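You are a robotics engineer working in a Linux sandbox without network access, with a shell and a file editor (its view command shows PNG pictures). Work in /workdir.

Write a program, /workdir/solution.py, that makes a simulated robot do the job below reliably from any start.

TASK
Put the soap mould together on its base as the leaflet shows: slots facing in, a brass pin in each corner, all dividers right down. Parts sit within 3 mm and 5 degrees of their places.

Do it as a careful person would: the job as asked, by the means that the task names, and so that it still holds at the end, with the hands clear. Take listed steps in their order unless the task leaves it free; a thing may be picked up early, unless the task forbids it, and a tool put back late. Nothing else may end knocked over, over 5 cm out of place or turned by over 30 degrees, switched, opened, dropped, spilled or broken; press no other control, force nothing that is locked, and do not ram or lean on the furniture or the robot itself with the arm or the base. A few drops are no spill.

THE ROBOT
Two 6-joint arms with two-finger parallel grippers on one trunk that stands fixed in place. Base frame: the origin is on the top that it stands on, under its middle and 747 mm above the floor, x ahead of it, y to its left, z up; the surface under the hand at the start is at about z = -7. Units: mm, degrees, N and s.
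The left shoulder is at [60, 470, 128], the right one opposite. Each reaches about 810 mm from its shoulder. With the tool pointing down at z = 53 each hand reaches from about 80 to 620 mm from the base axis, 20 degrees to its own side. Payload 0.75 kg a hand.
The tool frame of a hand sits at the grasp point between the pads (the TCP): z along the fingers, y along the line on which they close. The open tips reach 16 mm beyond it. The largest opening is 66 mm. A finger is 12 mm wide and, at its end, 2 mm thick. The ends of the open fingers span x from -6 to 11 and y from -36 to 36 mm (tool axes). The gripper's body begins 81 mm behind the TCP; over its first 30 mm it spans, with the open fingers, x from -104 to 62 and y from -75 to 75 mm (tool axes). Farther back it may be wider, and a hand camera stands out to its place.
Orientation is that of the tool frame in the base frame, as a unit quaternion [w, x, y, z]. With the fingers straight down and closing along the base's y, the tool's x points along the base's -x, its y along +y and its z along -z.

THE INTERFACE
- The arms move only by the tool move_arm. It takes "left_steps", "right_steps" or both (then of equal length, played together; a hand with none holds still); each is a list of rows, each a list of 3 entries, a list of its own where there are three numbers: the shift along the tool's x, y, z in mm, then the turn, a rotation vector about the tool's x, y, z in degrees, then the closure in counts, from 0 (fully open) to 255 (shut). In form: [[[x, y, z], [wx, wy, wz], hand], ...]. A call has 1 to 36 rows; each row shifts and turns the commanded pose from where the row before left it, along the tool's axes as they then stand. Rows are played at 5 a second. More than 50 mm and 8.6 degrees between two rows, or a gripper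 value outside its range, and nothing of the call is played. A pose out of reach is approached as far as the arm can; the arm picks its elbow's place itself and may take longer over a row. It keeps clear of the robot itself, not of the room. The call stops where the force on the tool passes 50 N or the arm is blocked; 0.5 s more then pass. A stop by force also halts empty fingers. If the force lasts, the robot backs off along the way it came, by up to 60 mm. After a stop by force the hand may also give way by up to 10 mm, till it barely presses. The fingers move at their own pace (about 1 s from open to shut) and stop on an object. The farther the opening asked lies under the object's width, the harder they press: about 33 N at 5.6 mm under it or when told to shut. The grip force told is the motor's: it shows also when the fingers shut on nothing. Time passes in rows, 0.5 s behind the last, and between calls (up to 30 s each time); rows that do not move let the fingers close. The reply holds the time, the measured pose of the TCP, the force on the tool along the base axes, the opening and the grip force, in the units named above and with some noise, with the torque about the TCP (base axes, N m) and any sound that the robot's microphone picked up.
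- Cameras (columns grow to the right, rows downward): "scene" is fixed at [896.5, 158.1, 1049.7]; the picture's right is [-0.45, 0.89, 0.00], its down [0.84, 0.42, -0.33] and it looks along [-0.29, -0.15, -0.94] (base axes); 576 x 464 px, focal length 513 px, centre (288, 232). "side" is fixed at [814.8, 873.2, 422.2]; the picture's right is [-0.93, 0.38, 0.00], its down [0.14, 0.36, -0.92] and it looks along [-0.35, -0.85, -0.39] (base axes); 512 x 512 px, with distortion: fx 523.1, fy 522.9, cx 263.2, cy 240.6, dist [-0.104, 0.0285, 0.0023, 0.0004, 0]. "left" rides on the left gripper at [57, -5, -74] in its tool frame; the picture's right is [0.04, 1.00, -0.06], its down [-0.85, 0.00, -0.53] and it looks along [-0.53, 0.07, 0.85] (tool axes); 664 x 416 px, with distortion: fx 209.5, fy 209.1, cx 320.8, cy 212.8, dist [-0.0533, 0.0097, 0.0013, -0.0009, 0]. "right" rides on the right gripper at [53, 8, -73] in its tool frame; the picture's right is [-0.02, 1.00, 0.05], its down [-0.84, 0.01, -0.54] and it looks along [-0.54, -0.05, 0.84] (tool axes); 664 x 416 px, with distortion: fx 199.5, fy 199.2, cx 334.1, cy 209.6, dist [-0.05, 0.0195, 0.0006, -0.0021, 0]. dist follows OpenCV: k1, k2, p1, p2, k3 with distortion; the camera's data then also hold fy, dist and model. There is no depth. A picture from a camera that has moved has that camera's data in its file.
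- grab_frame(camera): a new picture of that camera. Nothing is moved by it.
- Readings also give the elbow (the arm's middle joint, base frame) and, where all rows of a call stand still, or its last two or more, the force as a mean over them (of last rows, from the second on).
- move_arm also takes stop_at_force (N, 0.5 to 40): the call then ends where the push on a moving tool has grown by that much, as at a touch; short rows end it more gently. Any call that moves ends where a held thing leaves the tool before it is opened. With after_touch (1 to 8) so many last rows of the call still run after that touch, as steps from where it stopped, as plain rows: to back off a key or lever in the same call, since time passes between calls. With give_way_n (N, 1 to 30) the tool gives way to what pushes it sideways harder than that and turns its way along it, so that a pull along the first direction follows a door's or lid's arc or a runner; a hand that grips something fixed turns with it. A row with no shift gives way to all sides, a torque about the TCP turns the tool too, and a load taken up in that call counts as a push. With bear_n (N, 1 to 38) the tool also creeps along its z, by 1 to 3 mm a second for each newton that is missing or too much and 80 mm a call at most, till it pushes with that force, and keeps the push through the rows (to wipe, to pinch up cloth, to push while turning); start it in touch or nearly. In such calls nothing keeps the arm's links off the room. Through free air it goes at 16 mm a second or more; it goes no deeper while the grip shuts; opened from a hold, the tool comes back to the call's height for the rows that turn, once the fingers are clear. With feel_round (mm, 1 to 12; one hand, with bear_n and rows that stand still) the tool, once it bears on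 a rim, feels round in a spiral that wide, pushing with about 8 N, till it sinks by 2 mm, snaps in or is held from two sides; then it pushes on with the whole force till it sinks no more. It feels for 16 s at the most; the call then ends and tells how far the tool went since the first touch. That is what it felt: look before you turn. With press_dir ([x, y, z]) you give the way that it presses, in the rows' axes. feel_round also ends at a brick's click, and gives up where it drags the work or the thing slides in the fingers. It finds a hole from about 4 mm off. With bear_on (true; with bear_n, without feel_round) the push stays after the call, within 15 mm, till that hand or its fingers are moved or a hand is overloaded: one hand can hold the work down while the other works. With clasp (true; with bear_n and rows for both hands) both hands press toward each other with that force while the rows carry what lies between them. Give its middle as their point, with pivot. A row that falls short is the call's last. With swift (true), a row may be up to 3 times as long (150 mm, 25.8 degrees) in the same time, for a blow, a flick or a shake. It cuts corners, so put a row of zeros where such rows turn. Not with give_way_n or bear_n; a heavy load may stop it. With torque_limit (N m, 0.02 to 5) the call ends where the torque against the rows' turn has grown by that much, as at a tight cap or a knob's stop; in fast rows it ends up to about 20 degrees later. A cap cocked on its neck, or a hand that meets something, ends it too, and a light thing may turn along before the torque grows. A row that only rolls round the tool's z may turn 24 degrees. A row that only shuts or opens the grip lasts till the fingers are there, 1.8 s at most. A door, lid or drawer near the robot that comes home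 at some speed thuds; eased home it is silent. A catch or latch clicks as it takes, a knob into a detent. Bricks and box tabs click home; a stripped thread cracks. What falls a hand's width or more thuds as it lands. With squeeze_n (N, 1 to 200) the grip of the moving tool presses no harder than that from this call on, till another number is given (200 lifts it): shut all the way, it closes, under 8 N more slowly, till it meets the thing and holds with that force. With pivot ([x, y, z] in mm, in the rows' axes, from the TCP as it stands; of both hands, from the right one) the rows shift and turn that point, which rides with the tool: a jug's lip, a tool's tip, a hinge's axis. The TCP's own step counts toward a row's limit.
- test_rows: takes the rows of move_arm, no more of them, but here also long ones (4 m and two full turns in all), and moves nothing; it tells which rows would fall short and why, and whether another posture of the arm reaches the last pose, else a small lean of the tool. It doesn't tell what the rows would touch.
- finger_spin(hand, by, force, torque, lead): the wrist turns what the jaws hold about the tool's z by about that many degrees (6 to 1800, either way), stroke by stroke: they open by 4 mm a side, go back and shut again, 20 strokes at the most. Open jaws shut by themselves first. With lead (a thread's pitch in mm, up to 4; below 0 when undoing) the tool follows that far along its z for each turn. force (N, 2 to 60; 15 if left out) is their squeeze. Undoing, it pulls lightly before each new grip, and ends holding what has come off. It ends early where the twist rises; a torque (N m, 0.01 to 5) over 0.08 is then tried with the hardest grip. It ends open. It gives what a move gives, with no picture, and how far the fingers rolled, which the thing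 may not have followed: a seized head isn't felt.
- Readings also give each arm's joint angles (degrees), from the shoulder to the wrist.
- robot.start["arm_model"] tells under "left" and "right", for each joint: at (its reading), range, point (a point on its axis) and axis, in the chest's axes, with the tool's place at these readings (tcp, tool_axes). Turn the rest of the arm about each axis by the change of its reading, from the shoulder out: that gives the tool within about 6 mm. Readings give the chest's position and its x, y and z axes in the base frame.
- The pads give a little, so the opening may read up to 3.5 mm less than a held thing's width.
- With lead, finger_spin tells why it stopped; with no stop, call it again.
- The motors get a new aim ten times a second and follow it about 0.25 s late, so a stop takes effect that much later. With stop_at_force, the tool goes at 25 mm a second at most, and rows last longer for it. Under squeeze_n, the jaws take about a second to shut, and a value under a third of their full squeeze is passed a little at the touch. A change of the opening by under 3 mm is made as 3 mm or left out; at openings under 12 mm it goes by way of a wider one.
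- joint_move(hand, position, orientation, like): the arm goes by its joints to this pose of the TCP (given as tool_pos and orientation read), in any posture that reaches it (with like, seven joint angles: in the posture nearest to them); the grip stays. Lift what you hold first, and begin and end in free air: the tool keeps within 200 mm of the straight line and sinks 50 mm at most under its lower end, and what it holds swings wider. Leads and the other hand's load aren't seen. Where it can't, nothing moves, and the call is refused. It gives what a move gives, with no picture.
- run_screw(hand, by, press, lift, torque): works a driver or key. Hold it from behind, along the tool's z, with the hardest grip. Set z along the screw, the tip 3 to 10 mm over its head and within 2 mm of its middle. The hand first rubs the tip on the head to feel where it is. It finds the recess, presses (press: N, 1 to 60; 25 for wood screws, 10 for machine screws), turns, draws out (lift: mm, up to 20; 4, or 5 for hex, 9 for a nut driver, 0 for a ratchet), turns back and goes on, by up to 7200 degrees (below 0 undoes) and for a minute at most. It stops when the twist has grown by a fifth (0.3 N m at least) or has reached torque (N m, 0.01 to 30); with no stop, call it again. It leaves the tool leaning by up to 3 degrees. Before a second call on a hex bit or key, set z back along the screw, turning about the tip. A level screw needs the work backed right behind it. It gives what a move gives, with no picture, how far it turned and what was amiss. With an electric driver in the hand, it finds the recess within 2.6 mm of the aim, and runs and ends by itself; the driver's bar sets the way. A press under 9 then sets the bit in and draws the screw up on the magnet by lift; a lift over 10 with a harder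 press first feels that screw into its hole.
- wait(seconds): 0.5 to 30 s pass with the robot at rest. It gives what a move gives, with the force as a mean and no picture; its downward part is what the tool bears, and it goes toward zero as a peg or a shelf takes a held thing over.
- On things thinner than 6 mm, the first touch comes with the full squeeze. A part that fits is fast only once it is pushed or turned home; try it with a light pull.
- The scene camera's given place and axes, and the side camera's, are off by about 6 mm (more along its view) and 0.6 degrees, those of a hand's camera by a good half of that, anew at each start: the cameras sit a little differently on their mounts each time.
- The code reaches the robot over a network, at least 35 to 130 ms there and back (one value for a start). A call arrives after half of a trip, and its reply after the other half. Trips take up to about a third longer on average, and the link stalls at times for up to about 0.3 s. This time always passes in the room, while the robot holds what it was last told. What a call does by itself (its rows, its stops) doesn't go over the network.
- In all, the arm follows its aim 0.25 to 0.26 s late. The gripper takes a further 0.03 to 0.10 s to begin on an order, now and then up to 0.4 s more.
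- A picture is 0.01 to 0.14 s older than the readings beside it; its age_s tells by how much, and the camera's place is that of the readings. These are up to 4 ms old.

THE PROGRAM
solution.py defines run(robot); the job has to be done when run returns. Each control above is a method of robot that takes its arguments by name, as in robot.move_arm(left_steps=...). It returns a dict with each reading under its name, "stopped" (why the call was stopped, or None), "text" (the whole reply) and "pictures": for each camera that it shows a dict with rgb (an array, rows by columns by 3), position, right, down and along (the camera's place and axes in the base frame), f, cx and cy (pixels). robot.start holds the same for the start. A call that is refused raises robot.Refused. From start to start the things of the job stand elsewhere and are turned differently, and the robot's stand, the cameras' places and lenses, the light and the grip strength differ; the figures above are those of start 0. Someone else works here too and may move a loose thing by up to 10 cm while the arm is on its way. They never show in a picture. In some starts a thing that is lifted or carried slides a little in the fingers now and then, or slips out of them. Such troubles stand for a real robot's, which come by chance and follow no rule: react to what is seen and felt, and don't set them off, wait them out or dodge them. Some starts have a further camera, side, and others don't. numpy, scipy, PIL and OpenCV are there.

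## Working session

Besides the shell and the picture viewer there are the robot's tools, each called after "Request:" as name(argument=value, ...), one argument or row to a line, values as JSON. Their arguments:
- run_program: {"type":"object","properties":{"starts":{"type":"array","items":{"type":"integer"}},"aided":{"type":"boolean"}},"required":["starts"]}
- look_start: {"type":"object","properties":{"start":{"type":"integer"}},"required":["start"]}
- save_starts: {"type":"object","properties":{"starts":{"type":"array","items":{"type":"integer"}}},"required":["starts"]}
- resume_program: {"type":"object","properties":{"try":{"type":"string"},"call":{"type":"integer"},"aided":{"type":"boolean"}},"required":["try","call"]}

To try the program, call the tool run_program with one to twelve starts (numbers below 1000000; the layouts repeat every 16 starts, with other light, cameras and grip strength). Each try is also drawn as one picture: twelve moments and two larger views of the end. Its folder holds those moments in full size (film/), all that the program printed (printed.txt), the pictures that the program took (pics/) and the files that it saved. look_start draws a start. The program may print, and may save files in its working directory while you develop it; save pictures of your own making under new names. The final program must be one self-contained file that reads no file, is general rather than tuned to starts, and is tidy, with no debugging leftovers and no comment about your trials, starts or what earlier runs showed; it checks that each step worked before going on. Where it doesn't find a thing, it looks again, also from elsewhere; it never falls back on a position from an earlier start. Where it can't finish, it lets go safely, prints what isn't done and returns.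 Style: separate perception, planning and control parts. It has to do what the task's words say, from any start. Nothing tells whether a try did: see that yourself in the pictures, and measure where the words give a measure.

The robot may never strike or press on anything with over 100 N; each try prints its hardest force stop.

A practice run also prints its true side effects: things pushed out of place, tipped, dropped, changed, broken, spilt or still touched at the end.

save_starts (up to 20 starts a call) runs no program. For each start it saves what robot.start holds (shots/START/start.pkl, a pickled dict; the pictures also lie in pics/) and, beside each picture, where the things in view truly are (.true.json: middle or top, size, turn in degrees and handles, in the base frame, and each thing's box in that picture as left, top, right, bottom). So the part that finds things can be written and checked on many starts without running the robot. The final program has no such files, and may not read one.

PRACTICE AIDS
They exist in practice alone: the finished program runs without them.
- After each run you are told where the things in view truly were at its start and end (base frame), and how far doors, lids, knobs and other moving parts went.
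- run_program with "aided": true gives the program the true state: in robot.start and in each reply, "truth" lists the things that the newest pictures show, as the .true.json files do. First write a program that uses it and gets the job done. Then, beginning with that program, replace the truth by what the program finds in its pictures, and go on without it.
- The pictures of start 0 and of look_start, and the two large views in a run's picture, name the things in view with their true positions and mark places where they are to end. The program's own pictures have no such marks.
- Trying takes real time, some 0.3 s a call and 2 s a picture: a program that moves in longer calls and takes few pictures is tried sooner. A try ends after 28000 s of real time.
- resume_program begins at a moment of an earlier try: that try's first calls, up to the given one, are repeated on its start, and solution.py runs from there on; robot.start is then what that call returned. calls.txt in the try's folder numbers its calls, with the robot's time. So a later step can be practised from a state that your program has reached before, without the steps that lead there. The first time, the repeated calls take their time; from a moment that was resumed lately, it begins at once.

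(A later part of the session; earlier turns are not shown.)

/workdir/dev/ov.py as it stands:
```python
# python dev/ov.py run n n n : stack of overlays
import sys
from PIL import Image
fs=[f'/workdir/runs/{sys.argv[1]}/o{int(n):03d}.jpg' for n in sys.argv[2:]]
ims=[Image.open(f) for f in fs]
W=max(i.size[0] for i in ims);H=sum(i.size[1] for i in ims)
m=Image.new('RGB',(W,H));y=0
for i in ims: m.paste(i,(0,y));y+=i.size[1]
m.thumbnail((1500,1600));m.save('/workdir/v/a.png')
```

```bash
cd /workdir && awk '$1>=676 && $1<=730' runs/023_start21/log.txt | cut -c1-170
```

```text
 676  1329    o126 ev 0.56 0.64 d [0.2 0.3 0.4 -0.2 -0.5 0.3] r 3
 676  1329 DELIVER right
 676  1329  INSERT right seat(long divider 0,0)
 677  1333   POST_WATCHER right seat(long divider 0,0)
 678  1339     dist [190, 194] q [54.3 42.8 46.7 -18.9 65.9 39.8]
 680  1339   o127 ev 0.48 0.76 d [-1.1 1.0 1.0 0.1 0.2 0.1] r 1 1 rel [-1.7 0.6 67.0 -0.9 0.8 -0.5]
 680  1339   ENTER [0.0 0.0] 1
 681  1341    . aim [-0.6 -0.1 46.9] err [0.3 -0.2 -6.7 0.1 -0.3 0.2]
 682  1343    . aim [-0.6 -0.1 46.9] err [0.2 -0.3 -3.4 0.2 -0.1 0.1]
 683  1344    . aim [-0.6 -0.1 46.9] err [0.1 -0.6 -2.9 0.1 -0.2 0.1]
 684  1345    . aim [-0.6 -0.1 46.9] err [-0.9 2.0 -2.8 0.2 -0.1 -0.3]
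 686  1345    o128 ev 0.43 0.78 d [-0.1 0.2 -0.2 0.4 0.1 -0.1] r 1 1 rel [-1.3 2.4 44.0 0.6 1.4 -0.4]
 687  1348    . aim [-0.7 -0.0 46.9] err [0.8 -0.3 -5.2 0.5 -0.3 0.2]
 688  1350    . aim [-0.7 -0.0 46.9] err [-0.3 -0.1 -4.0 -0.0 -0.4 -0.0]
 689  1351    . aim [-0.7 -0.0 46.9] err [0.4 1.1 -5.3 0.3 -0.4 -0.1]
 690  1352    . aim [-0.7 -0.0 46.9] err [-0.0 -0.6 -2.8 0.1 -0.2 0.0]
 692  1352    o129 ev 0.44 0.78 d [-0.1 0.1 -0.2 0.0 -0.0 0.0] r 1 1 rel [-1.0 -0.7 44.6 0.1 1.5 -0.0]
 693  1354    . aim [-0.7 -0.0 39.9] err [-0.2 -0.2 1.0 0.2 0.1 0.1]
 694  1355    . aim [0.4 0.1 39.9] err [-0.5 0.1 -1.9 0.1 -0.1 -0.1]
 695  1357    . aim [0.5 -0.1 35.9] err [0.5 0.3 -1.0 0.0 -0.0 0.2]
 696  1358    . aim [-0.5 -0.2 30.9] err [-1.6 -0.1 0.4 -0.1 0.2 0.0]
 697  1360    . aim [0.6 -0.0 26.9] err [0.0 0.1 -1.0 0.0 -0.1 0.1]
 699  1360    o130 ev 0.29 0.79 d [-0.3 0.9 -1.8 0.3 0.6 0.0] r 1 1 rel [1.5 -0.5 26.9 0.4 -0.6 -0.2]
 699  1360   WORK_DOWN
 700  1363    . aim [0.1 -0.1 20.9] err [0.3 -0.5 -0.7 0.0 -0.2 -0.1]
 701  1364    . aim [-0.2 0.3 14.9] err [-0.3 -0.9 4.1 -0.0 0.1 -0.0]
 702  1366    . aim [0.1 0.5 9.0] err [0.4 -1.0 -0.0 -0.1 0.0 0.0]
 703  1367    . aim [-0.2 0.6 3.0] err [0.2 -1.1 -0.1 -0.1 0.1 -0.1]
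 704  1368    . aim [-0.2 0.7 -3.0] err [-1.2 -1.8 5.6 -0.2 0.5 0.1]
 704  1368   PRESS_HOME
 705  1372    press -4.00 moved [-0.0 -0.0 -0.0]
 707  1372    o131 ev 0.52 0.79 d [2.0 -1.6 -0.7 -5.7 -1.9 -0.4] r 1 1 rel [1.0 -4.8 2.1 -5.4 -1.2 -0.1]
 708  1378    press -9.00 moved [-0.1 0.1 -0.1]
 710  1378    o132 ev 0.52 0.79 d [0.0 -0.1 0.4 -0.3 0.2 -0.0] r 1 1 rel [1.0 -5.2 2.5 -5.6 -1.1 -0.0]
 711  1383    press -16.00 moved [-0.0 -0.0 -0.0]
 713  1383    o133 ev 0.51 0.79 d [0.1 -0.0 0.1 -0.2 -0.3 -0.1] r 1 1 rel [1.1 -5.4 2.6 -5.7 -1.3 -0.0]
 717  1387   o134 ev 0.54 0.79 d [-0.2 0.8 -1.2 -0.3 0.4 -0.0] r 0 1 rel [0.9 -4.5 1.3 -6.0 -0.9 -0.1]
 718  1393 REPAIR seat(long divider 0,0)
 718  1393  INSPECT 
 728  1423    fit ld[2.6 1.2 5.7]
 728  1423  PUSH_DOWN right seat(long divider 0,0) [49.7 3.4 52.9]/-90/156
```

```bash
cd /workdir && python dev/ov.py 023_start21 130 131 134
```

```text
(no output)
```

View /workdir/v/a.png

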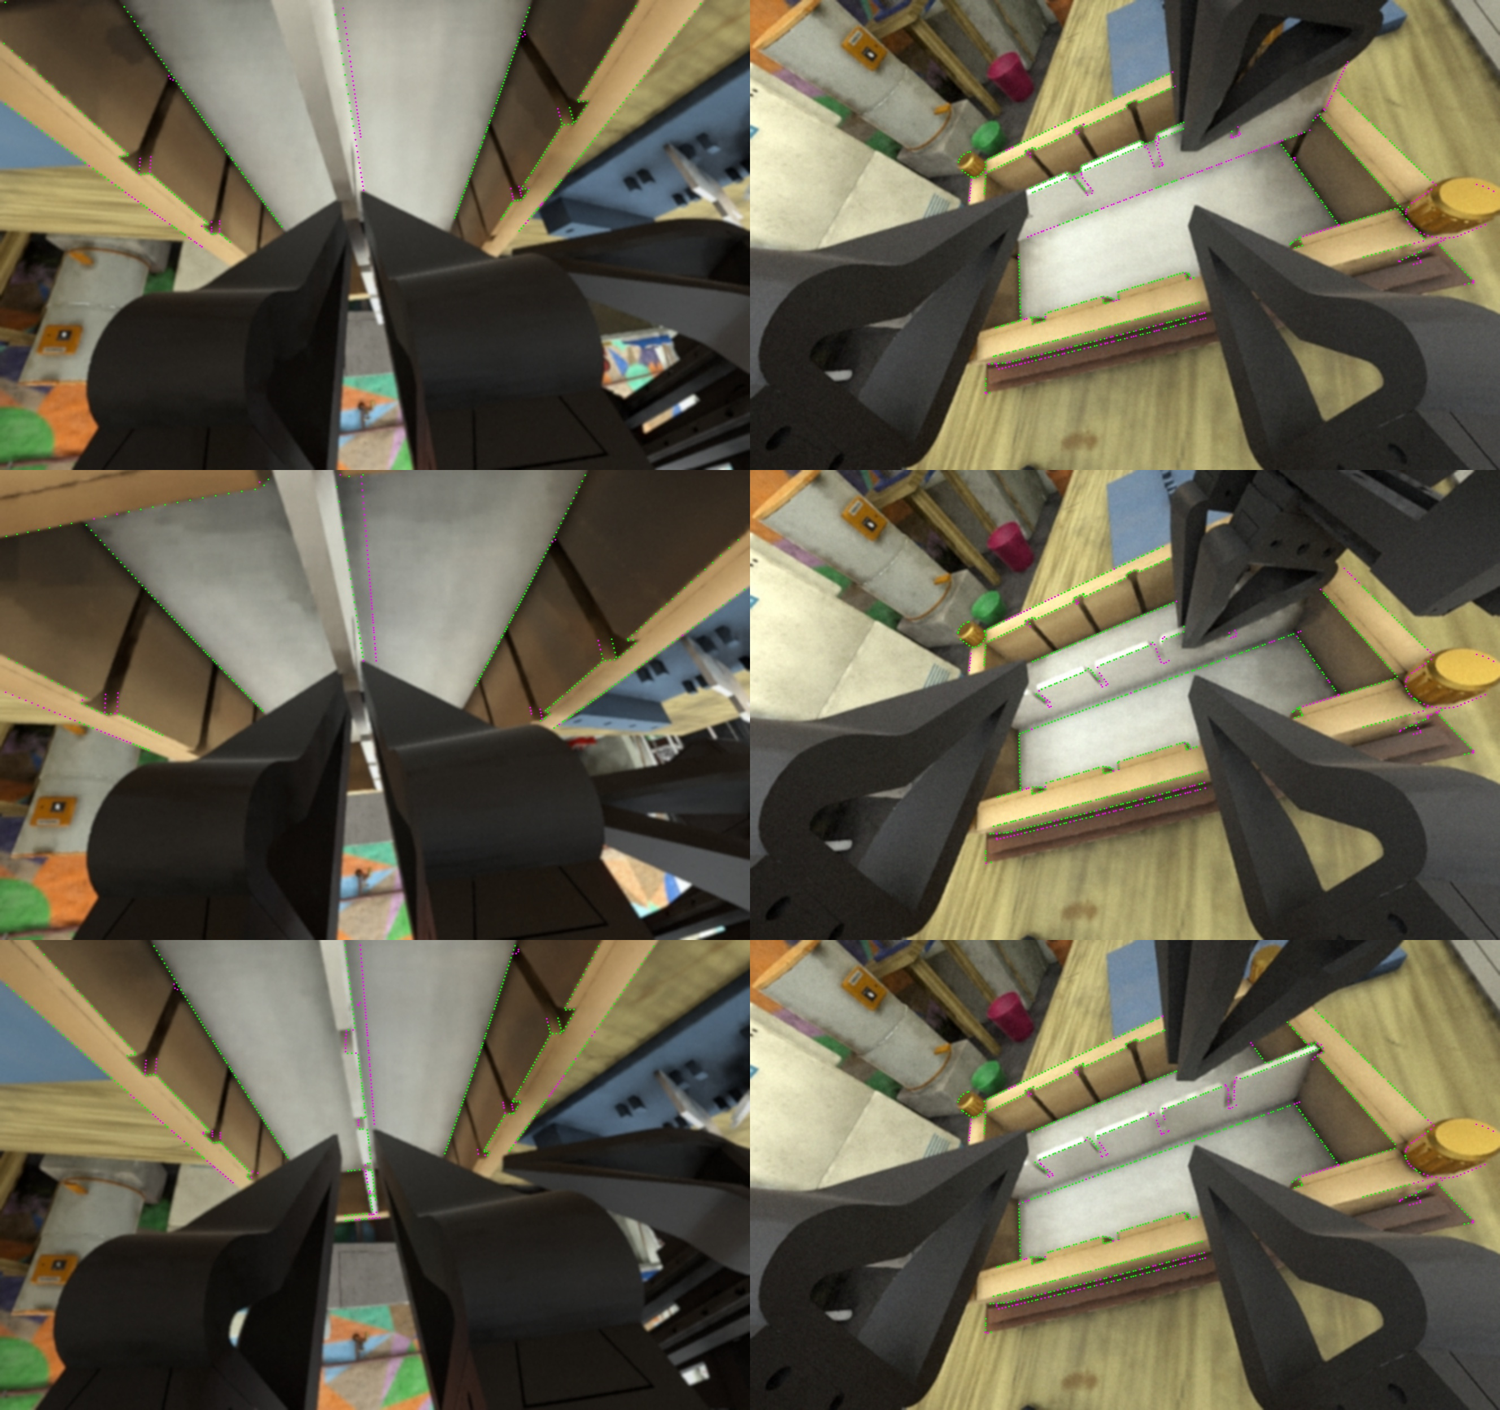

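```bash
cd /workdir && cat src/c_vision.py src/f_world.py
```

```text
# ======================================================================================================
# Perception: fitting the models' edges to pictures
# ======================================================================================================

# Typical colour of each material: on a face that looks up, and on a side.
PALETTE = np.array([[(226, 186, 135), (140, 105, 68)], [(238, 236, 236), (165, 162, 160)],
                    [(78, 104, 136), (44, 58, 76)], [(120, 72, 64), (70, 38, 32)],
                    [(215, 165, 68), (140, 105, 38)], [(42, 32, 26), (42, 32, 26)],
                    [(42, 40, 40), (42, 40, 40)], [(175, 165, 152), (165, 155, 142)],
                    [(185, 155, 110), (185, 155, 110)]], np.float32)


def tone(rgb):
    """Log brightness and two log colour ratios: steps in them do not depend on exposure or cast."""
    log = np.log(np.asarray(rgb, np.float32) + 14)
    return log @ np.array([[1 / 3, 1.8, 0], [1 / 3, -1.8, -1.5], [1 / 3, 0, 1.5]], np.float32)


def likeness(step, expected):
    """How well a tone step across an edge agrees with the expected one, from 0 to 1."""
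    size = np.sqrt((expected ** 2).sum(-1)) + 1e-3
    along = (step * expected).sum(-1) / size
    across = np.maximum((step ** 2).sum(-1) - along ** 2, 0)
    strength = np.clip(along / (0.08 + 0.5 * size), 0, 1)
    return strength ** 2 * np.exp(-across / (2 * (0.06 + 0.42 * np.abs(along)) ** 2))


def lookup(image, pixels):
    if not len(pixels):
        return np.zeros(pixels.shape[:-1] + image.shape[2:], image.dtype)
    flat = np.ascontiguousarray(pixels, np.float32).reshape(len(pixels), -1, 2)
    sample = partial(cv2.remap, image, map2=None, interpolation=cv2.INTER_LINEAR, borderMode=cv2.BORDER_REPLICATE)
    return in_batches(sample, flat, 30000).reshape(pixels.shape[:-1] + image.shape[2:])


class Node:
    """Something with a pose, which may ride on another node and may have a shape."""

    def __init__(self, kind, pose, shape=None, parent=None):
        self.kind, self.shape, self.parent = kind, shape, parent
        self.pose = pose

    @property
    def pose(self):
        return self.local if self.parent is None else self.parent.pose @ self.local

    @pose.setter
    def pose(self, pose):
        self.local = pose if self.parent is None else inverse(self.parent.pose) @ pose

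    @property
    def centre(self):
        return self.pose[:3, 3] if self.shape is None else apply(self.pose, self.shape.centre)

    def ride_on(self, parent):
        pose = self.pose
        self.parent = parent
        self.pose = pose

    def follows(self, other):
        return self is other or (self.parent is not None and self.parent.follows(other))


class Freedom:
    """How far a node may be from where it is believed to be: six spreads, in a frame of choice."""

    def __init__(self, node, spread, axes=None):
        self.node, self.spread = node, np.array(spread, float)
        axes = frame(node.pose[:3, :3], node.centre) if axes is None else axes
        self.offset = inverse(node.pose) @ axes
        self.restart(node.local)

    def restart(self, local):
        self.start = local
        self.set(np.zeros(6))

    def set(self, twist):
        self.twist = twist
        self.node.local = self.start @ self.offset @ from_twist(twist) @ inverse(self.offset)

    def motion(self, points):
        """How the points move with each of the six freedoms."""
        axes = self.node.pose @ self.offset
        directions = axes[:3, :3].T
        swing = np.cross(directions[None], (points - axes[:3, 3])[:, None]) * np.pi / 180
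        return np.concatenate([np.broadcast_to(directions, swing.shape), swing], 1)


def camera_pose(picture):
    axes = np.array([picture['right'], picture['down'], picture['along']], float).T
    return frame(Rotation.from_matrix(axes).as_matrix(), picture['position'])


class View:
    """A picture, its lens and the node of its camera."""

    def __init__(self, picture, camera):
        self.camera, self.arm = camera, None
        self.rgb = cv2.GaussianBlur(np.asarray(picture['rgb'], np.float32), (0, 0), 0.6)
        self.tone = tone(self.rgb)
        self.size = np.array(self.rgb.shape[1::-1])
        self.focal = np.array([picture['f'], picture.get('fy', picture['f'])])
        self.middle = np.array([picture['cx'], picture['cy']]) - 0.5
        self.lens = np.array(picture.get('dist', np.zeros(5)), float)
        self.blind = np.zeros(self.rgb.shape[:2], np.uint8)

    def distort(self, flat):
        k1, k2, p1, p2, k3 = self.lens
        x, y = flat[..., 0], flat[..., 1]
        r = np.minimum(x * x + y * y, 5.0)
        gain = 1 + r * (k1 + r * (k2 + r * k3))
        return np.stack([x * gain + 2 * p1 * x * y + p2 * (r + 2 * x * x),
                         y * gain + 2 * p2 * x * y + p1 * (r + 2 * y * y)], -1) * self.focal + self.middle

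    def project(self, points):
        local = apply(inverse(self.camera.pose), points)
        flat = np.clip(local[..., :2] / np.maximum(local[..., 2:], 1e-3), -5, 5)
        return self.distort(flat)

    def rays(self, pixels):
        flat = (pixels - self.middle) / self.focal
        for _ in range(8):
            flat = flat + (pixels - self.distort(flat)) / self.focal * 0.8
        return unit(np.c_[flat, np.ones(len(flat))] @ self.camera.pose[:3, :3].T)

    def on_level(self, pixels, height):
        rays = self.rays(np.asarray(pixels, float))
        return self.eye + rays * (height - self.eye[2]) / np.minimum(rays[:, 2:], -1e-3)

    def sees(self, pixels):
        inside = ((pixels > 3) & (pixels < self.size - 4)).all(-1)
        index = np.clip(pixels, 0, self.size - 1).astype(int)
        return inside & (self.blind[index[..., 1], index[..., 0]] == 0)

    @property
    def eye(self):
        return self.camera.pose[:3, 3]

    @cached_property
    def segments(self):
        """The ends of the straight edges in brightness and in blueness."""
        planes = self.rgb.mean(2), np.clip(150 + 90 * self.tone[..., 2], 0, 255)
        found = [cv2.createLineSegmentDetector().detect(plane.astype(np.uint8))[0] for plane in planes]
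        ends = np.vstack([np.zeros((0, 2, 2))] + [f.reshape(-1, 2, 2) for f in found if f is not None])
        return ends[self.sees(ends.mean(1)) & (length(ends[:, 1] - ends[:, 0]) > 12)].reshape(-1, 2)


class HandView(View):
    """A picture from a hand's camera, with the state of the arm that took it."""

    def __init__(self, picture, arm):
        super().__init__(picture, Node('camera', np.eye(4), parent=arm.root))
        self.arm, self.reading, self.width = arm, arm.reading, arm.width
        self.place()

    def place(self):
        """Puts the camera where the arm's calibration has it, and masks the fingers."""
        tool = self.arm.root.pose @ self.arm.linkage.tool(self.reading + self.arm.offsets)
        self.camera.pose = tool @ self.arm.mount
        self.blind[:] = 0
        for solid in whole_fingers(self.width):
            pixels = self.project(apply(tool, solid.corners))
            cv2.fillConvexPoly(self.blind, cv2.convexHull(pixels.round().astype(np.int32)), 1)
        self.blind = cv2.dilate(self.blind, np.ones((7, 7), np.uint8))


def cast(bodies, eye, rays):
    """Depth, body index, material and face normal of what each ray meets first."""
    depth, index = np.full(len(rays), np.inf), np.full(len(rays), -1)
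    material, normal = np.full(len(rays), TABLE), np.tile(UP, (len(rays), 1))
    for k, body in enumerate(bodies):
        pose = body.pose
        origin = apply(inverse(pose), eye)
        hit, t, stuff, face = body.shape.seen_from(origin).cast(origin, rays @ pose[:3, :3])
        nearer = t < depth[hit]
        hit = hit[nearer]
        depth[hit], index[hit], material[hit] = t[nearer], k, stuff[nearer]
        normal[hit] = face[nearer] @ pose[:3, :3].T
    return depth, index, material, normal


def palette_in(view, bodies):
    """The materials' tones at this picture's exposure, with the table's taken from the picture."""
    grid = np.mgrid[8:view.size[0]:16, 8:view.size[1]:16].reshape(2, -1).T.astype(float)
    grid = grid[view.sees(grid)]
    _, _, material, normal = cast(bodies, view.eye, view.rays(grid))
    seen = lookup(view.rgb, grid)
    known = np.isin(material, (BLUE, RED, WOOD)) & (normal[:, 2] > 0.6)
    gain = np.median(seen[known].sum(1) / PALETTE[material[known], 0].sum(1)) if known.sum() > 10 else 1.0
    colours = np.minimum(PALETTE * np.clip(gain, 0.6, 1.8), 255)
    stands = np.reshape([body.centre for body in bodies if body.kind in THICKNESS], (-1, 1, 3))
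    table = (material == TABLE) & (length(view.on_level(grid, 0) - stands) < 215).any(0)
    if table.sum() > 10:
        colours[TABLE] = 0.95 * np.median(seen[table], 0)
    return tone(colours)


class Outline:
    """Points on the bodies' visible edges in one view, with the tone step expected across each."""

    def __init__(self, view, bodies, wanted=None, spacing=4.0):
        self.view, self.bodies = view, bodies
        found = [self._sample(view, body, k, spacing) for k, body in enumerate(bodies)
                 if wanted is None or body in wanted]
        points, tangents, owner = (np.concatenate(a) for a in zip(*found))
        sight = points - view.eye
        distance = np.linalg.norm(sight, axis=1)
        side = unit(np.cross(sight, tangents)) * distance[:, None] / view.focal[0]
        rays = unit(np.concatenate([sight + k * side for k in (-1.2, 1.2, -0.1, 0.1)]))
        depth, index, material, normal = (a.reshape((4, len(points)) + a.shape[1:])
                                          for a in cast(bodies, view.eye, rays))
        tones = palette_in(view, bodies)
        lit = np.clip(normal[..., 2:], 0, 1)
        shade = tones[material, 0] * lit + tones[material, 1] * (1 - lit)
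        self.shiny = (material[:2] == BRASS).any(0)
        step = (shade[1] - shade[0]) * self.channels
        size = np.linalg.norm(step, axis=1)
        keep = (depth[2:].min(0) > distance - 2.5) & (index[2:] == owner).any(0) & (size > 0.12)
        keep &= ((shade[3] - shade[2]) * step).sum(1) > 0.5 * size ** 2
        self.points, self.side, self.owner, self.step = points, side, owner, step.astype(np.float32)
        self.poses = [body.pose for body in bodies]
        self.restrict(keep)

    @staticmethod
    def _sample(view, body, index, spacing):
        pose = body.pose
        eye = apply(inverse(pose), view.eye)
        points, tangents, first, second = body.shape.seen_from(eye).edge_points
        sight = eye - points
        a, b = (sight * first).sum(1) > 0, (sight * second).sum(1) > 0
        shown = (a ^ b) | (a & ((first * second).sum(1) < 0.85))
        points, tangents = apply(pose, points[shown]), tangents[shown] @ pose[:3, :3].T
        pixels = view.project(points)
        run = length(view.project(points + tangents) - pixels) * view.sees(pixels)
        chosen = np.diff(np.floor(np.cumsum(run) / spacing), prepend=0) > 0
        return points[chosen], tangents[chosen], np.full(chosen.sum(), index)

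    def __len__(self):
        return len(self.points)

    @property
    def channels(self):
        """The tones that count at each point. Brass may be of any brightness, but is always yellow."""
        return np.where(self.shiny[:, None], np.float32([0, 0, 1]), np.float32(1))

    def restrict(self, keep):
        self.points, self.side, self.owner, self.step, self.shiny = (
            a[keep] for a in (self.points, self.side, self.owner, self.step, self.shiny))

    def of(self, body):
        return self.owner == self.bodies.index(body)

    def update(self):
        """Follows the bodies' present poses; gives the points' pixels and the edges' normals there."""
        for k, body in enumerate(self.bodies):
            mine, pose = self.owner == k, body.pose
            self.points[mine] = apply(pose @ inverse(self.poses[k]), self.points[mine])
            self.poses[k] = pose
        pixels = self.view.project(self.points)
        along = np.cross(self.side, unit(self.points - self.view.eye))
        tangent = unit(self.view.project(self.points + along) - pixels)
        return pixels, np.c_[-tangent[:, 1], tangent[:, 0]]

    def flow(self, freedom):
        """Pixels that each point moves for a unit of each of the six freedoms."""
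        moved = np.array([body.follows(freedom.node) for body in self.bodies], float)[self.owner]
        moved -= self.view.camera.follows(freedom.node)
        flow, mine = np.zeros((len(self), 6, 2)), moved != 0
        points = self.points[mine][:, None]
        nudged = points + 0.01 * freedom.motion(self.points[mine]) * moved[mine, None, None]
        flow[mine] = 100 * (self.view.project(nudged) - self.view.project(points))
        return flow

    def candidates(self, reach):
        """For each point, offsets along its normal where the picture has an edge, and their merit."""
        pixels, normals = self.update()
        offsets = np.arange(-reach - 2, reach + 2.1, 0.5)
        line = pixels[:, None] + offsets[:, None] * normals[:, None]
        tangent = (normals[:, ::-1] * [1, -1])[:, None]
        profile = sum(lookup(self.view.rgb, line + k * tangent) for k in (-1, 0, 1)) / 3
        tones = tone(profile) * self.channels[:, None]
        profile[self.shiny] = 100 * tones[self.shiny]
        merit = likeness(tones[:, 7:-1] - tones[:, 1:-7], self.step[:, None])
        slope = np.linalg.norm(profile[:, 2:] - profile[:, :-2], axis=2)
        before, here, after = slope[:, 2:-4], slope[:, 3:-3], slope[:, 4:-2]
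        peak = (here >= before) & (here > after) & (here > 3)
        fine = 0.25 * (before - after) / np.minimum(before - 2 * here + after, -1e-6)
        return offsets[4:-4] + np.where(peak, fine, 0), merit * peak, normals

    def support(self):
        """For each point, how well the picture shows an edge right there."""
        if not len(self):
            return np.zeros(0)
        offsets, merit, _ = self.candidates(2)
        return (np.minimum(merit * 2.5, 1) * np.exp(-(offsets / 1.5) ** 4)).max(1)


def search(outlines, freedom, reach=24, tries=1500):
    """Coarse search, within `reach` pixels, for the pose of one node that suits the pictures best."""
    rng = np.random.default_rng(0)
    cell, half = max(1.0, reach / 16), min(16, int(reach))
    size = 2 * half + 1
    grid = np.mgrid[-half:half + 1, -half:half + 1].reshape(2, -1).T[:, ::-1] * cell
    patches, flows = [], []
    for outline in outlines:
        pixels, normals = outline.update()
        flow = outline.flow(freedom)
        mine = rng.permutation(np.flatnonzero(flow.any((1, 2))))[:360 // len(outlines)]
        if len(mine):
            spots, probe = pixels[mine, None] + grid, normals[mine, None] * (0.5 + cell * 0.7)
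            step = lookup(outline.view.tone, spots + probe) - lookup(outline.view.tone, spots - probe)
            step *= outline.channels[mine, None]
            patches.append(likeness(step, outline.step[mine, None]).reshape(-1, size, size))
            flows.append(flow[mine] / cell)
    if not patches:
        return
    patches, flow = np.concatenate(patches), np.concatenate(flows).astype(np.float32)
    patches[:, [0, -1]] = patches[:, :, [0, -1]] = 0
    first = np.arange(len(flow)) * size * size
    trials = rng.normal(size=(tries, 6)) * freedom.spread
    for blur, shrink in ((2.5, 0.35), (1.6, 0.18), (1.0, 0.1), (0.6, 0.05), (0.5, 0.0)):
        trials[0] = freedom.twist
        smooth = cv2.GaussianBlur(patches.reshape(-1, size), (0, 0), blur).ravel() * (0.6 + blur * 0.7)
        moves = np.tensordot((trials - freedom.twist).astype(np.float32), flow, (1, 1))
        cells = np.clip(moves + half + 0.5, 0, size - 1).astype(np.int32)
        score = smooth[first + cells[..., 1] * size + cells[..., 0]].mean(1)
        score -= 0.003 * ((trials / freedom.spread) ** 2).sum(1)
        best = trials[np.argsort(-score)[:20]]
        jitter = rng.normal(size=(400, 6)) * np.where(rng.random((400, 6)) < 0.1, 1.0, shrink)
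        trials = np.vstack([best[:1], best, np.repeat(best, 20, 0) + jitter * freedom.spread])
    freedom.set(best[0])


def refine(outlines, freedoms, widths=(2.5, 1.8, 1.2, 0.9, 0.7)):
    """Robust least squares on the edges; gives the covariance that remains."""
    spread = np.concatenate([f.spread for f in freedoms])
    information = np.diag(spread ** -2)
    for width in widths:
        twist = np.concatenate([f.twist for f in freedoms])
        rows = []
        for outline in filter(len, outlines):
            offsets, merit, normals = outline.candidates(np.ceil(2.5 * width))
            slopes = np.hstack([np.einsum('nkc,nc->nk', outline.flow(f), normals) for f in freedoms])
            contrast = np.clip(np.linalg.norm(outline.step, axis=1) / 0.8, 0.2, 1)
            rows.append((offsets, merit, slopes, contrast))
        if not rows:
            break
        offsets, merit, slopes, contrast = (np.concatenate(a) for a in zip(*rows))
        change = np.zeros(len(spread))
        for _ in range(4):
            vote = merit * np.exp(-0.5 * ((offsets - (slopes @ change)[:, None]) / width) ** 2)
            pick = np.arange(len(vote)), vote.argmax(1)
            weight = contrast * vote[pick] / (vote[pick] + 0.15) / (1 + width ** 2)
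            information = (slopes.T * weight) @ slopes + np.diag(spread ** -2)
            change = np.linalg.solve(information, slopes.T @ (weight * offsets[pick]) - twist / spread ** 2)
        for freedom, value in zip(freedoms, (twist + change).reshape(-1, 6)):
            freedom.set(value)
    return np.linalg.inv(information)


# ======================================================================================================
# Perception: what is where
# ======================================================================================================


class Trouble(Exception):
    """Something is not as it was expected to be."""


class Body(Node):
    """A thing on the table, with what has happened to it so far."""

    def __init__(self, kind, pose, shape):
        super().__init__(kind, pose, shape)
        self.failed_picks, self.alarms, self.moves = [], 0, 0

    def confirm(self, evidence, needed):
        """Raises the alarm where the thing is hardly seen. Each alarm that proves false lowers the bar."""
        if evidence < needed * 0.6 ** self.alarms:
            self.alarms += 1
            raise Trouble(f'the {self.kind} is not seen where it should be')


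Misfit = namedtuple('Misfit', 'beside above turned')
TOLERANCE = Misfit(3.0, 3.0, 5.0)
USUAL_TABLE = -6.0


class Seat:
    """The place of one part on the base."""

    def __init__(self, world, kind, place):
        self.world, self.kind, self.place = world, kind, place
        self.tries = self.repairs = 0

    @property
    def local(self):
        return move(np.multiply(self.place[:3], self.world.scale)) @ turn('z', self.place[3])

    @property
    def pose(self):
        return self.world.base.pose @ self.local

    @property
    def ends(self):
        """Two points at the far ends of the part, in its frame."""
        half = SLABS[self.kind][0] if self.kind in SLABS else 0
        return np.array([(-half, 0, 20), (half, 0, 20 if half else PIN_TOP)]) * self.world.scale

    def relative(self, body):
        """A part's pose in the seat's frame, leaving out the turns that make no difference."""
        pose = inverse(self.pose) @ body.pose
        period = 360 if self.kind in WALLS else 180 if self.kind in DIVIDERS else 0.01
        return pose @ turn('z', wrap(heading(pose), period) - heading(pose))

    def misfit(self, body):
        """How far a part's worse end is beside and above its place, and how far the part is turned."""
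        pose = self.relative(body)
        offsets = apply(pose, self.ends) - self.ends
        return Misfit(length(offsets[:, :2]).max(), offsets[:, 2].max(), length(to_twist(pose)[3:]))

    @property
    def occupant(self):
        """The part that has entered this seat, whether it is right down or not."""
        for body in self.world.of_kind(self.kind):
            beside, above, turned = self.misfit(body)
            if body.parent in (None, self.world.base) and beside < 6 and above < ENTRY[self.kind] - 3 and turned < 10:
                return body
        return None

    @property
    def faulty(self):
        """Whether the part in this seat is not right in its place."""
        return self.occupant is not None and np.greater(self.misfit(self.occupant), TOLERANCE).any()

    @property
    def guides(self):
        return [seat for seat in self.world.seats if seat.kind == GUIDE[self.kind] and seat.occupant]

    def mating_pose(self):
        """The seat's pose, shifted along with the parts that guide into it."""
        guides = self.guides
        if not guides:
            return self.pose
        ends = self.ends * (1, 1, 0) + ENTRY[self.kind] * self.world.scale * UP
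        moved = []
        for end in apply(self.pose, ends):
            guide = min(guides, key=lambda seat: length(seat.pose[:3, 3] - end))
            moved.append(apply(inverse(self.pose) @ guide.occupant.pose @ inverse(guide.pose), end))
        x, y, _ = moved[1] - moved[0]
        return self.pose @ shift(*np.mean(moved, 0)[:2]) @ turn('z', np.degrees(np.arctan2(y, x)))


class World:
    """All that is known about the things on the table."""

    def __init__(self):
        self.table, self.scale, self.shapes = USUAL_TABLE, 1.0, make_shapes(1.0)
        self.bodies = []
        self.seats = [Seat(self, kind, place) for kind, places in SEATS.items() for place in places]

    def add(self, kind, pose):
        self.bodies.append(Body(kind, pose, self.shapes[kind]))
        return self.bodies[-1]

    def of_kind(self, *kinds):
        return [body for body in self.bodies if body.kind in kinds]

    @property
    def base(self):
        return self.of_kind(BASE)[0]

    @property
    def stands(self):
        return self.of_kind(BASE, WALL_BOARD, PIN_BOARD)

    @property
    def pin_stock(self):
        return apply(self.of_kind(PIN_BOARD)[0].pose, (70, 0, 0))

    @property
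    def mould(self):
        return [self.base] + [part for seat in self.seats if (part := seat.occupant)]

    def free_seats(self, kind):
        return [seat for seat in self.seats if seat.kind == kind and not seat.occupant]

    def missing(self, kind):
        return len(SEATS[kind]) - len(self.of_kind(kind))

    def loose(self, *kinds):
        mould = self.mould
        return [body for body in self.of_kind(*kinds) if body not in mould]

    def resize(self, scale):
        self.scale, self.shapes = scale, make_shapes(scale)
        for body in self.bodies:
            body.shape = self.shapes[body.kind]
```

```bash
cd /workdir && awk '$1>=50' runs/023_start22/log.txt | grep -E ' (FETCH|INSERT|HAND_OVER|PUT_DOWN|TAKE_STOCK|MAKE_READY|DRAG|PICK (left|right))' | cut -c1-110 | head -50
```

```text
  55   161 PUT_DOWN left [188.9 232.0 -6.5]/-150/83
  65   187 MAKE_READY
  65   187  DRAG_BASE right [-137.2 -30.0 15.5]/-90/180 [467.2 -45.6 24.2]/39/0
  80   230 FETCH long wall
  80   230   PICK right long wall@[442.1 -414.4 27.5] g(pad[0.0 0.0 31.4] z[0.2 0.0 -1.0] x[-1.0 0.0 -0.2] w16
  92   250  INSERT right seat(long wall 0,-74)
 128   297 FETCH long wall
 128   297   PICK right long wall@[430.9 -461.8 27.1] g(pad[0.0 0.0 31.4] z[-0.6 0.0 -0.8] x[-0.8 0.0 0.6] w16
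 142   317  INSERT right seat(long wall 0,74)
 167   362 FETCH short wall
 167   362   PICK right short wall@[464.2 -319.8 27.5] g(pad[-13.2 0.0 31.4] z[-0.0 0.0 -1.0] x[1.0 -0.0 -0.0]
 182   392  INSERT right seat(short wall -121,0)
 216   442 FETCH short wall
 216   442   PICK right short wall@[475.1 -272.5 27.5] g(pad[-42.5 0.0 31.4] z[0.6 0.0 -0.8] x[0.8 -0.0 0.6] w
 228   460  HAND_OVER right left [390.0 0.0 137.7]/80/0 g(pad[13.2 0.0 31.4] z[-0.6 0.0 -0.8] x[0.8 -0.0 -0.6]
 242   494  INSERT left seat(short wall 121,0)
 268   534 FETCH pin
 268   534   PICK left pin@[630.9 243.2 39.2] g(pad[0.0 0.0 64.9] z[0.3 0.0 -0.9] x[-0.9 0.0 -0.3] w18.4)
 280   552  INSERT left seat(pin 121,74)
 309   596 FETCH pin
 309   596   PICK left pin@[620.2 194.7 39.4] g(pad[0.0 0.0 64.9] z[0.5 0.0 -0.9] x[-0.9 0.0 -0.5] w18.4)
 323   618  HAND_OVER left right [390.0 -35.9 161.1]/0/90 g(pad[-0.4 0.0 13.9] z[0.9 0.0 0.5] x[-0.5 -0.0 0.9]
 337   643  HAND_OVER right left [390.0 -35.9 161.1]/0/90 g(pad[0.0 0.0 64.9] z[0.5 0.0 -0.9] x[-0.9 0.0 -0.5]
 351   666  HAND_OVER left right [460.1 -33.4 152.4]/60/76 g(pad[-0.4 0.0 13.9] z[0.9 0.0 0.5] x[-0.5 -0.0 0.9
 369   694  HAND_OVER right left [390.0 -35.9 161.1]/0/90 g(pad[0.0 0.0 64.9] z[0.5 0.0 -0.9] x[-0.9 0.0 -0.5]
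 383   718  INSERT left seat(pin -121,74)
 419   772 FETCH pin
 419   772   PICK left pin@[626.2 352.7 -4.1] g(pad[0.0 0.0 64.9] z[0.9 0.0 -0.5] x[0.5 -0.0 0.9] w18.4)
 429   789  HAND_OVER left right [390.0 -35.9 161.1]/0/90 g(pad[-0.2 0.0 13.7] z[0.5 0.0 0.9] x[-0.9 -0.0 0.5]
 445   819  HAND_OVER right left [390.0 -35.9 161.1]/0/90 g(pad[0.0 0.0 64.9] z[0.9 0.0 -0.5] x[0.5 -0.0 0.9] 
 458   842  HAND_OVER left right [390.0 -35.9 161.1]/0/90 g(pad[-0.2 0.0 13.7] z[0.5 0.0 0.9] x[-0.9 -0.0 0.5]
 476   874  HAND_OVER right left [390.0 -35.9 161.1]/0/90 g(pad[0.0 0.0 64.9] z[0.9 0.0 -0.5] x[0.5 -0.0 0.9] 
 490   898  HAND_OVER left right [402.3 -33.8 161.1]/-160/90 g(pad[-0.1 0.0 13.7] z[0.3 0.0 1.0] x[1.0 0.0 -0.
 505   923  HAND_OVER right left [450.0 -35.9 161.1]/0/90 g(pad[0.0 0.0 64.9] z[0.9 0.0 -0.5] x[0.5 -0.0 0.9] 
 518   947  HAND_OVER left right [390.0 -35.9 161.1]/0/90 g(pad[-0.2 0.0 13.7] z[0.5 0.0 0.9] x[-0.9 -0.0 0.5]
 532   970  HAND_OVER right left [450.0 -35.9 161.1]/0/90 g(pad[0.0 0.0 64.9] z[0.9 0.0 -0.5] x[0.5 -0.0 0.9] 
 546   992  HAND_OVER left right [390.0 -35.9 161.1]/0/90 g(pad[-0.1 0.0 13.7] z[0.3 0.0 1.0] x[-1.0 -0.0 0.3]
 559  1017  HAND_OVER right left [462.3 -33.8 161.1]/20/90 g(pad[0.0 0.0 64.9] z[0.9 0.0 -0.5] x[0.5 -0.0 0.9]
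 576  1045  HAND_OVER left right [390.0 -35.9 161.1]/0/90 g(pad[-0.2 0.0 13.7] z[0.5 0.0 0.9] x[-0.9 -0.0 0.5]
 590  1070  HAND_OVER right left [413.1 -27.5 161.1]/40/90 g(pad[0.0 0.0 64.9] z[0.9 0.0 -0.5] x[0.5 -0.0 0.9]
 605  1095  HAND_OVER left right [390.0 -35.9 161.1]/0/90 g(pad[-0.1 0.0 13.7] z[0.3 0.0 1.0] x[1.0 0.0 -0.3] 
 620  1123  HAND_OVER right left [390.0 -35.9 161.1]/0/90 g(pad[0.0 0.0 64.9] z[0.9 0.0 -0.5] x[0.5 -0.0 0.9] 
 634  1148  HAND_OVER left right [366.9 -27.5 161.1]/-40/90 g(pad[-0.1 0.0 13.7] z[0.3 0.0 1.0] x[1.0 0.0 -0.3
 647  1174  HAND_OVER right left [390.0 -35.9 161.1]/0/90 g(pad[0.0 0.0 64.9] z[0.9 0.0 -0.5] x[0.5 -0.0 0.9] 
 663  1209  HAND_OVER left right [390.0 -35.9 161.1]/0/90 g(pad[-0.2 0.0 13.7] z[0.5 0.0 0.9] x[-0.9 -0.0 0.5]
 677  1235  HAND_OVER right left [390.0 -35.9 161.1]/0/90 g(pad[0.0 0.0 64.9] z[0.9 0.0 -0.5] x[0.5 -0.0 0.9] 
 693  1262  HAND_OVER left right [390.0 -35.9 161.1]/0/90 g(pad[-0.2 0.0 13.7] z[0.5 0.0 0.9] x[-0.9 -0.0 0.5]
 706  1287  HAND_OVER right left [390.0 -35.9 161.1]/0/90 g(pad[0.0 0.0 64.9] z[0.9 0.0 -0.5] x[0.5 -0.0 0.9] 
 721  1313  HAND_OVER left right [390.0 -35.9 161.1]/0/90 g(pad[-0.1 0.0 13.7] z[0.3 0.0 1.0] x[-1.0 -0.0 0.3]
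 736  1340  HAND_OVER right left [402.3 -33.8 161.1]/-160/90 g(pad[0.0 0.0 64.9] z[0.9 0.0 -0.5] x[0.5 -0.0 0.
```

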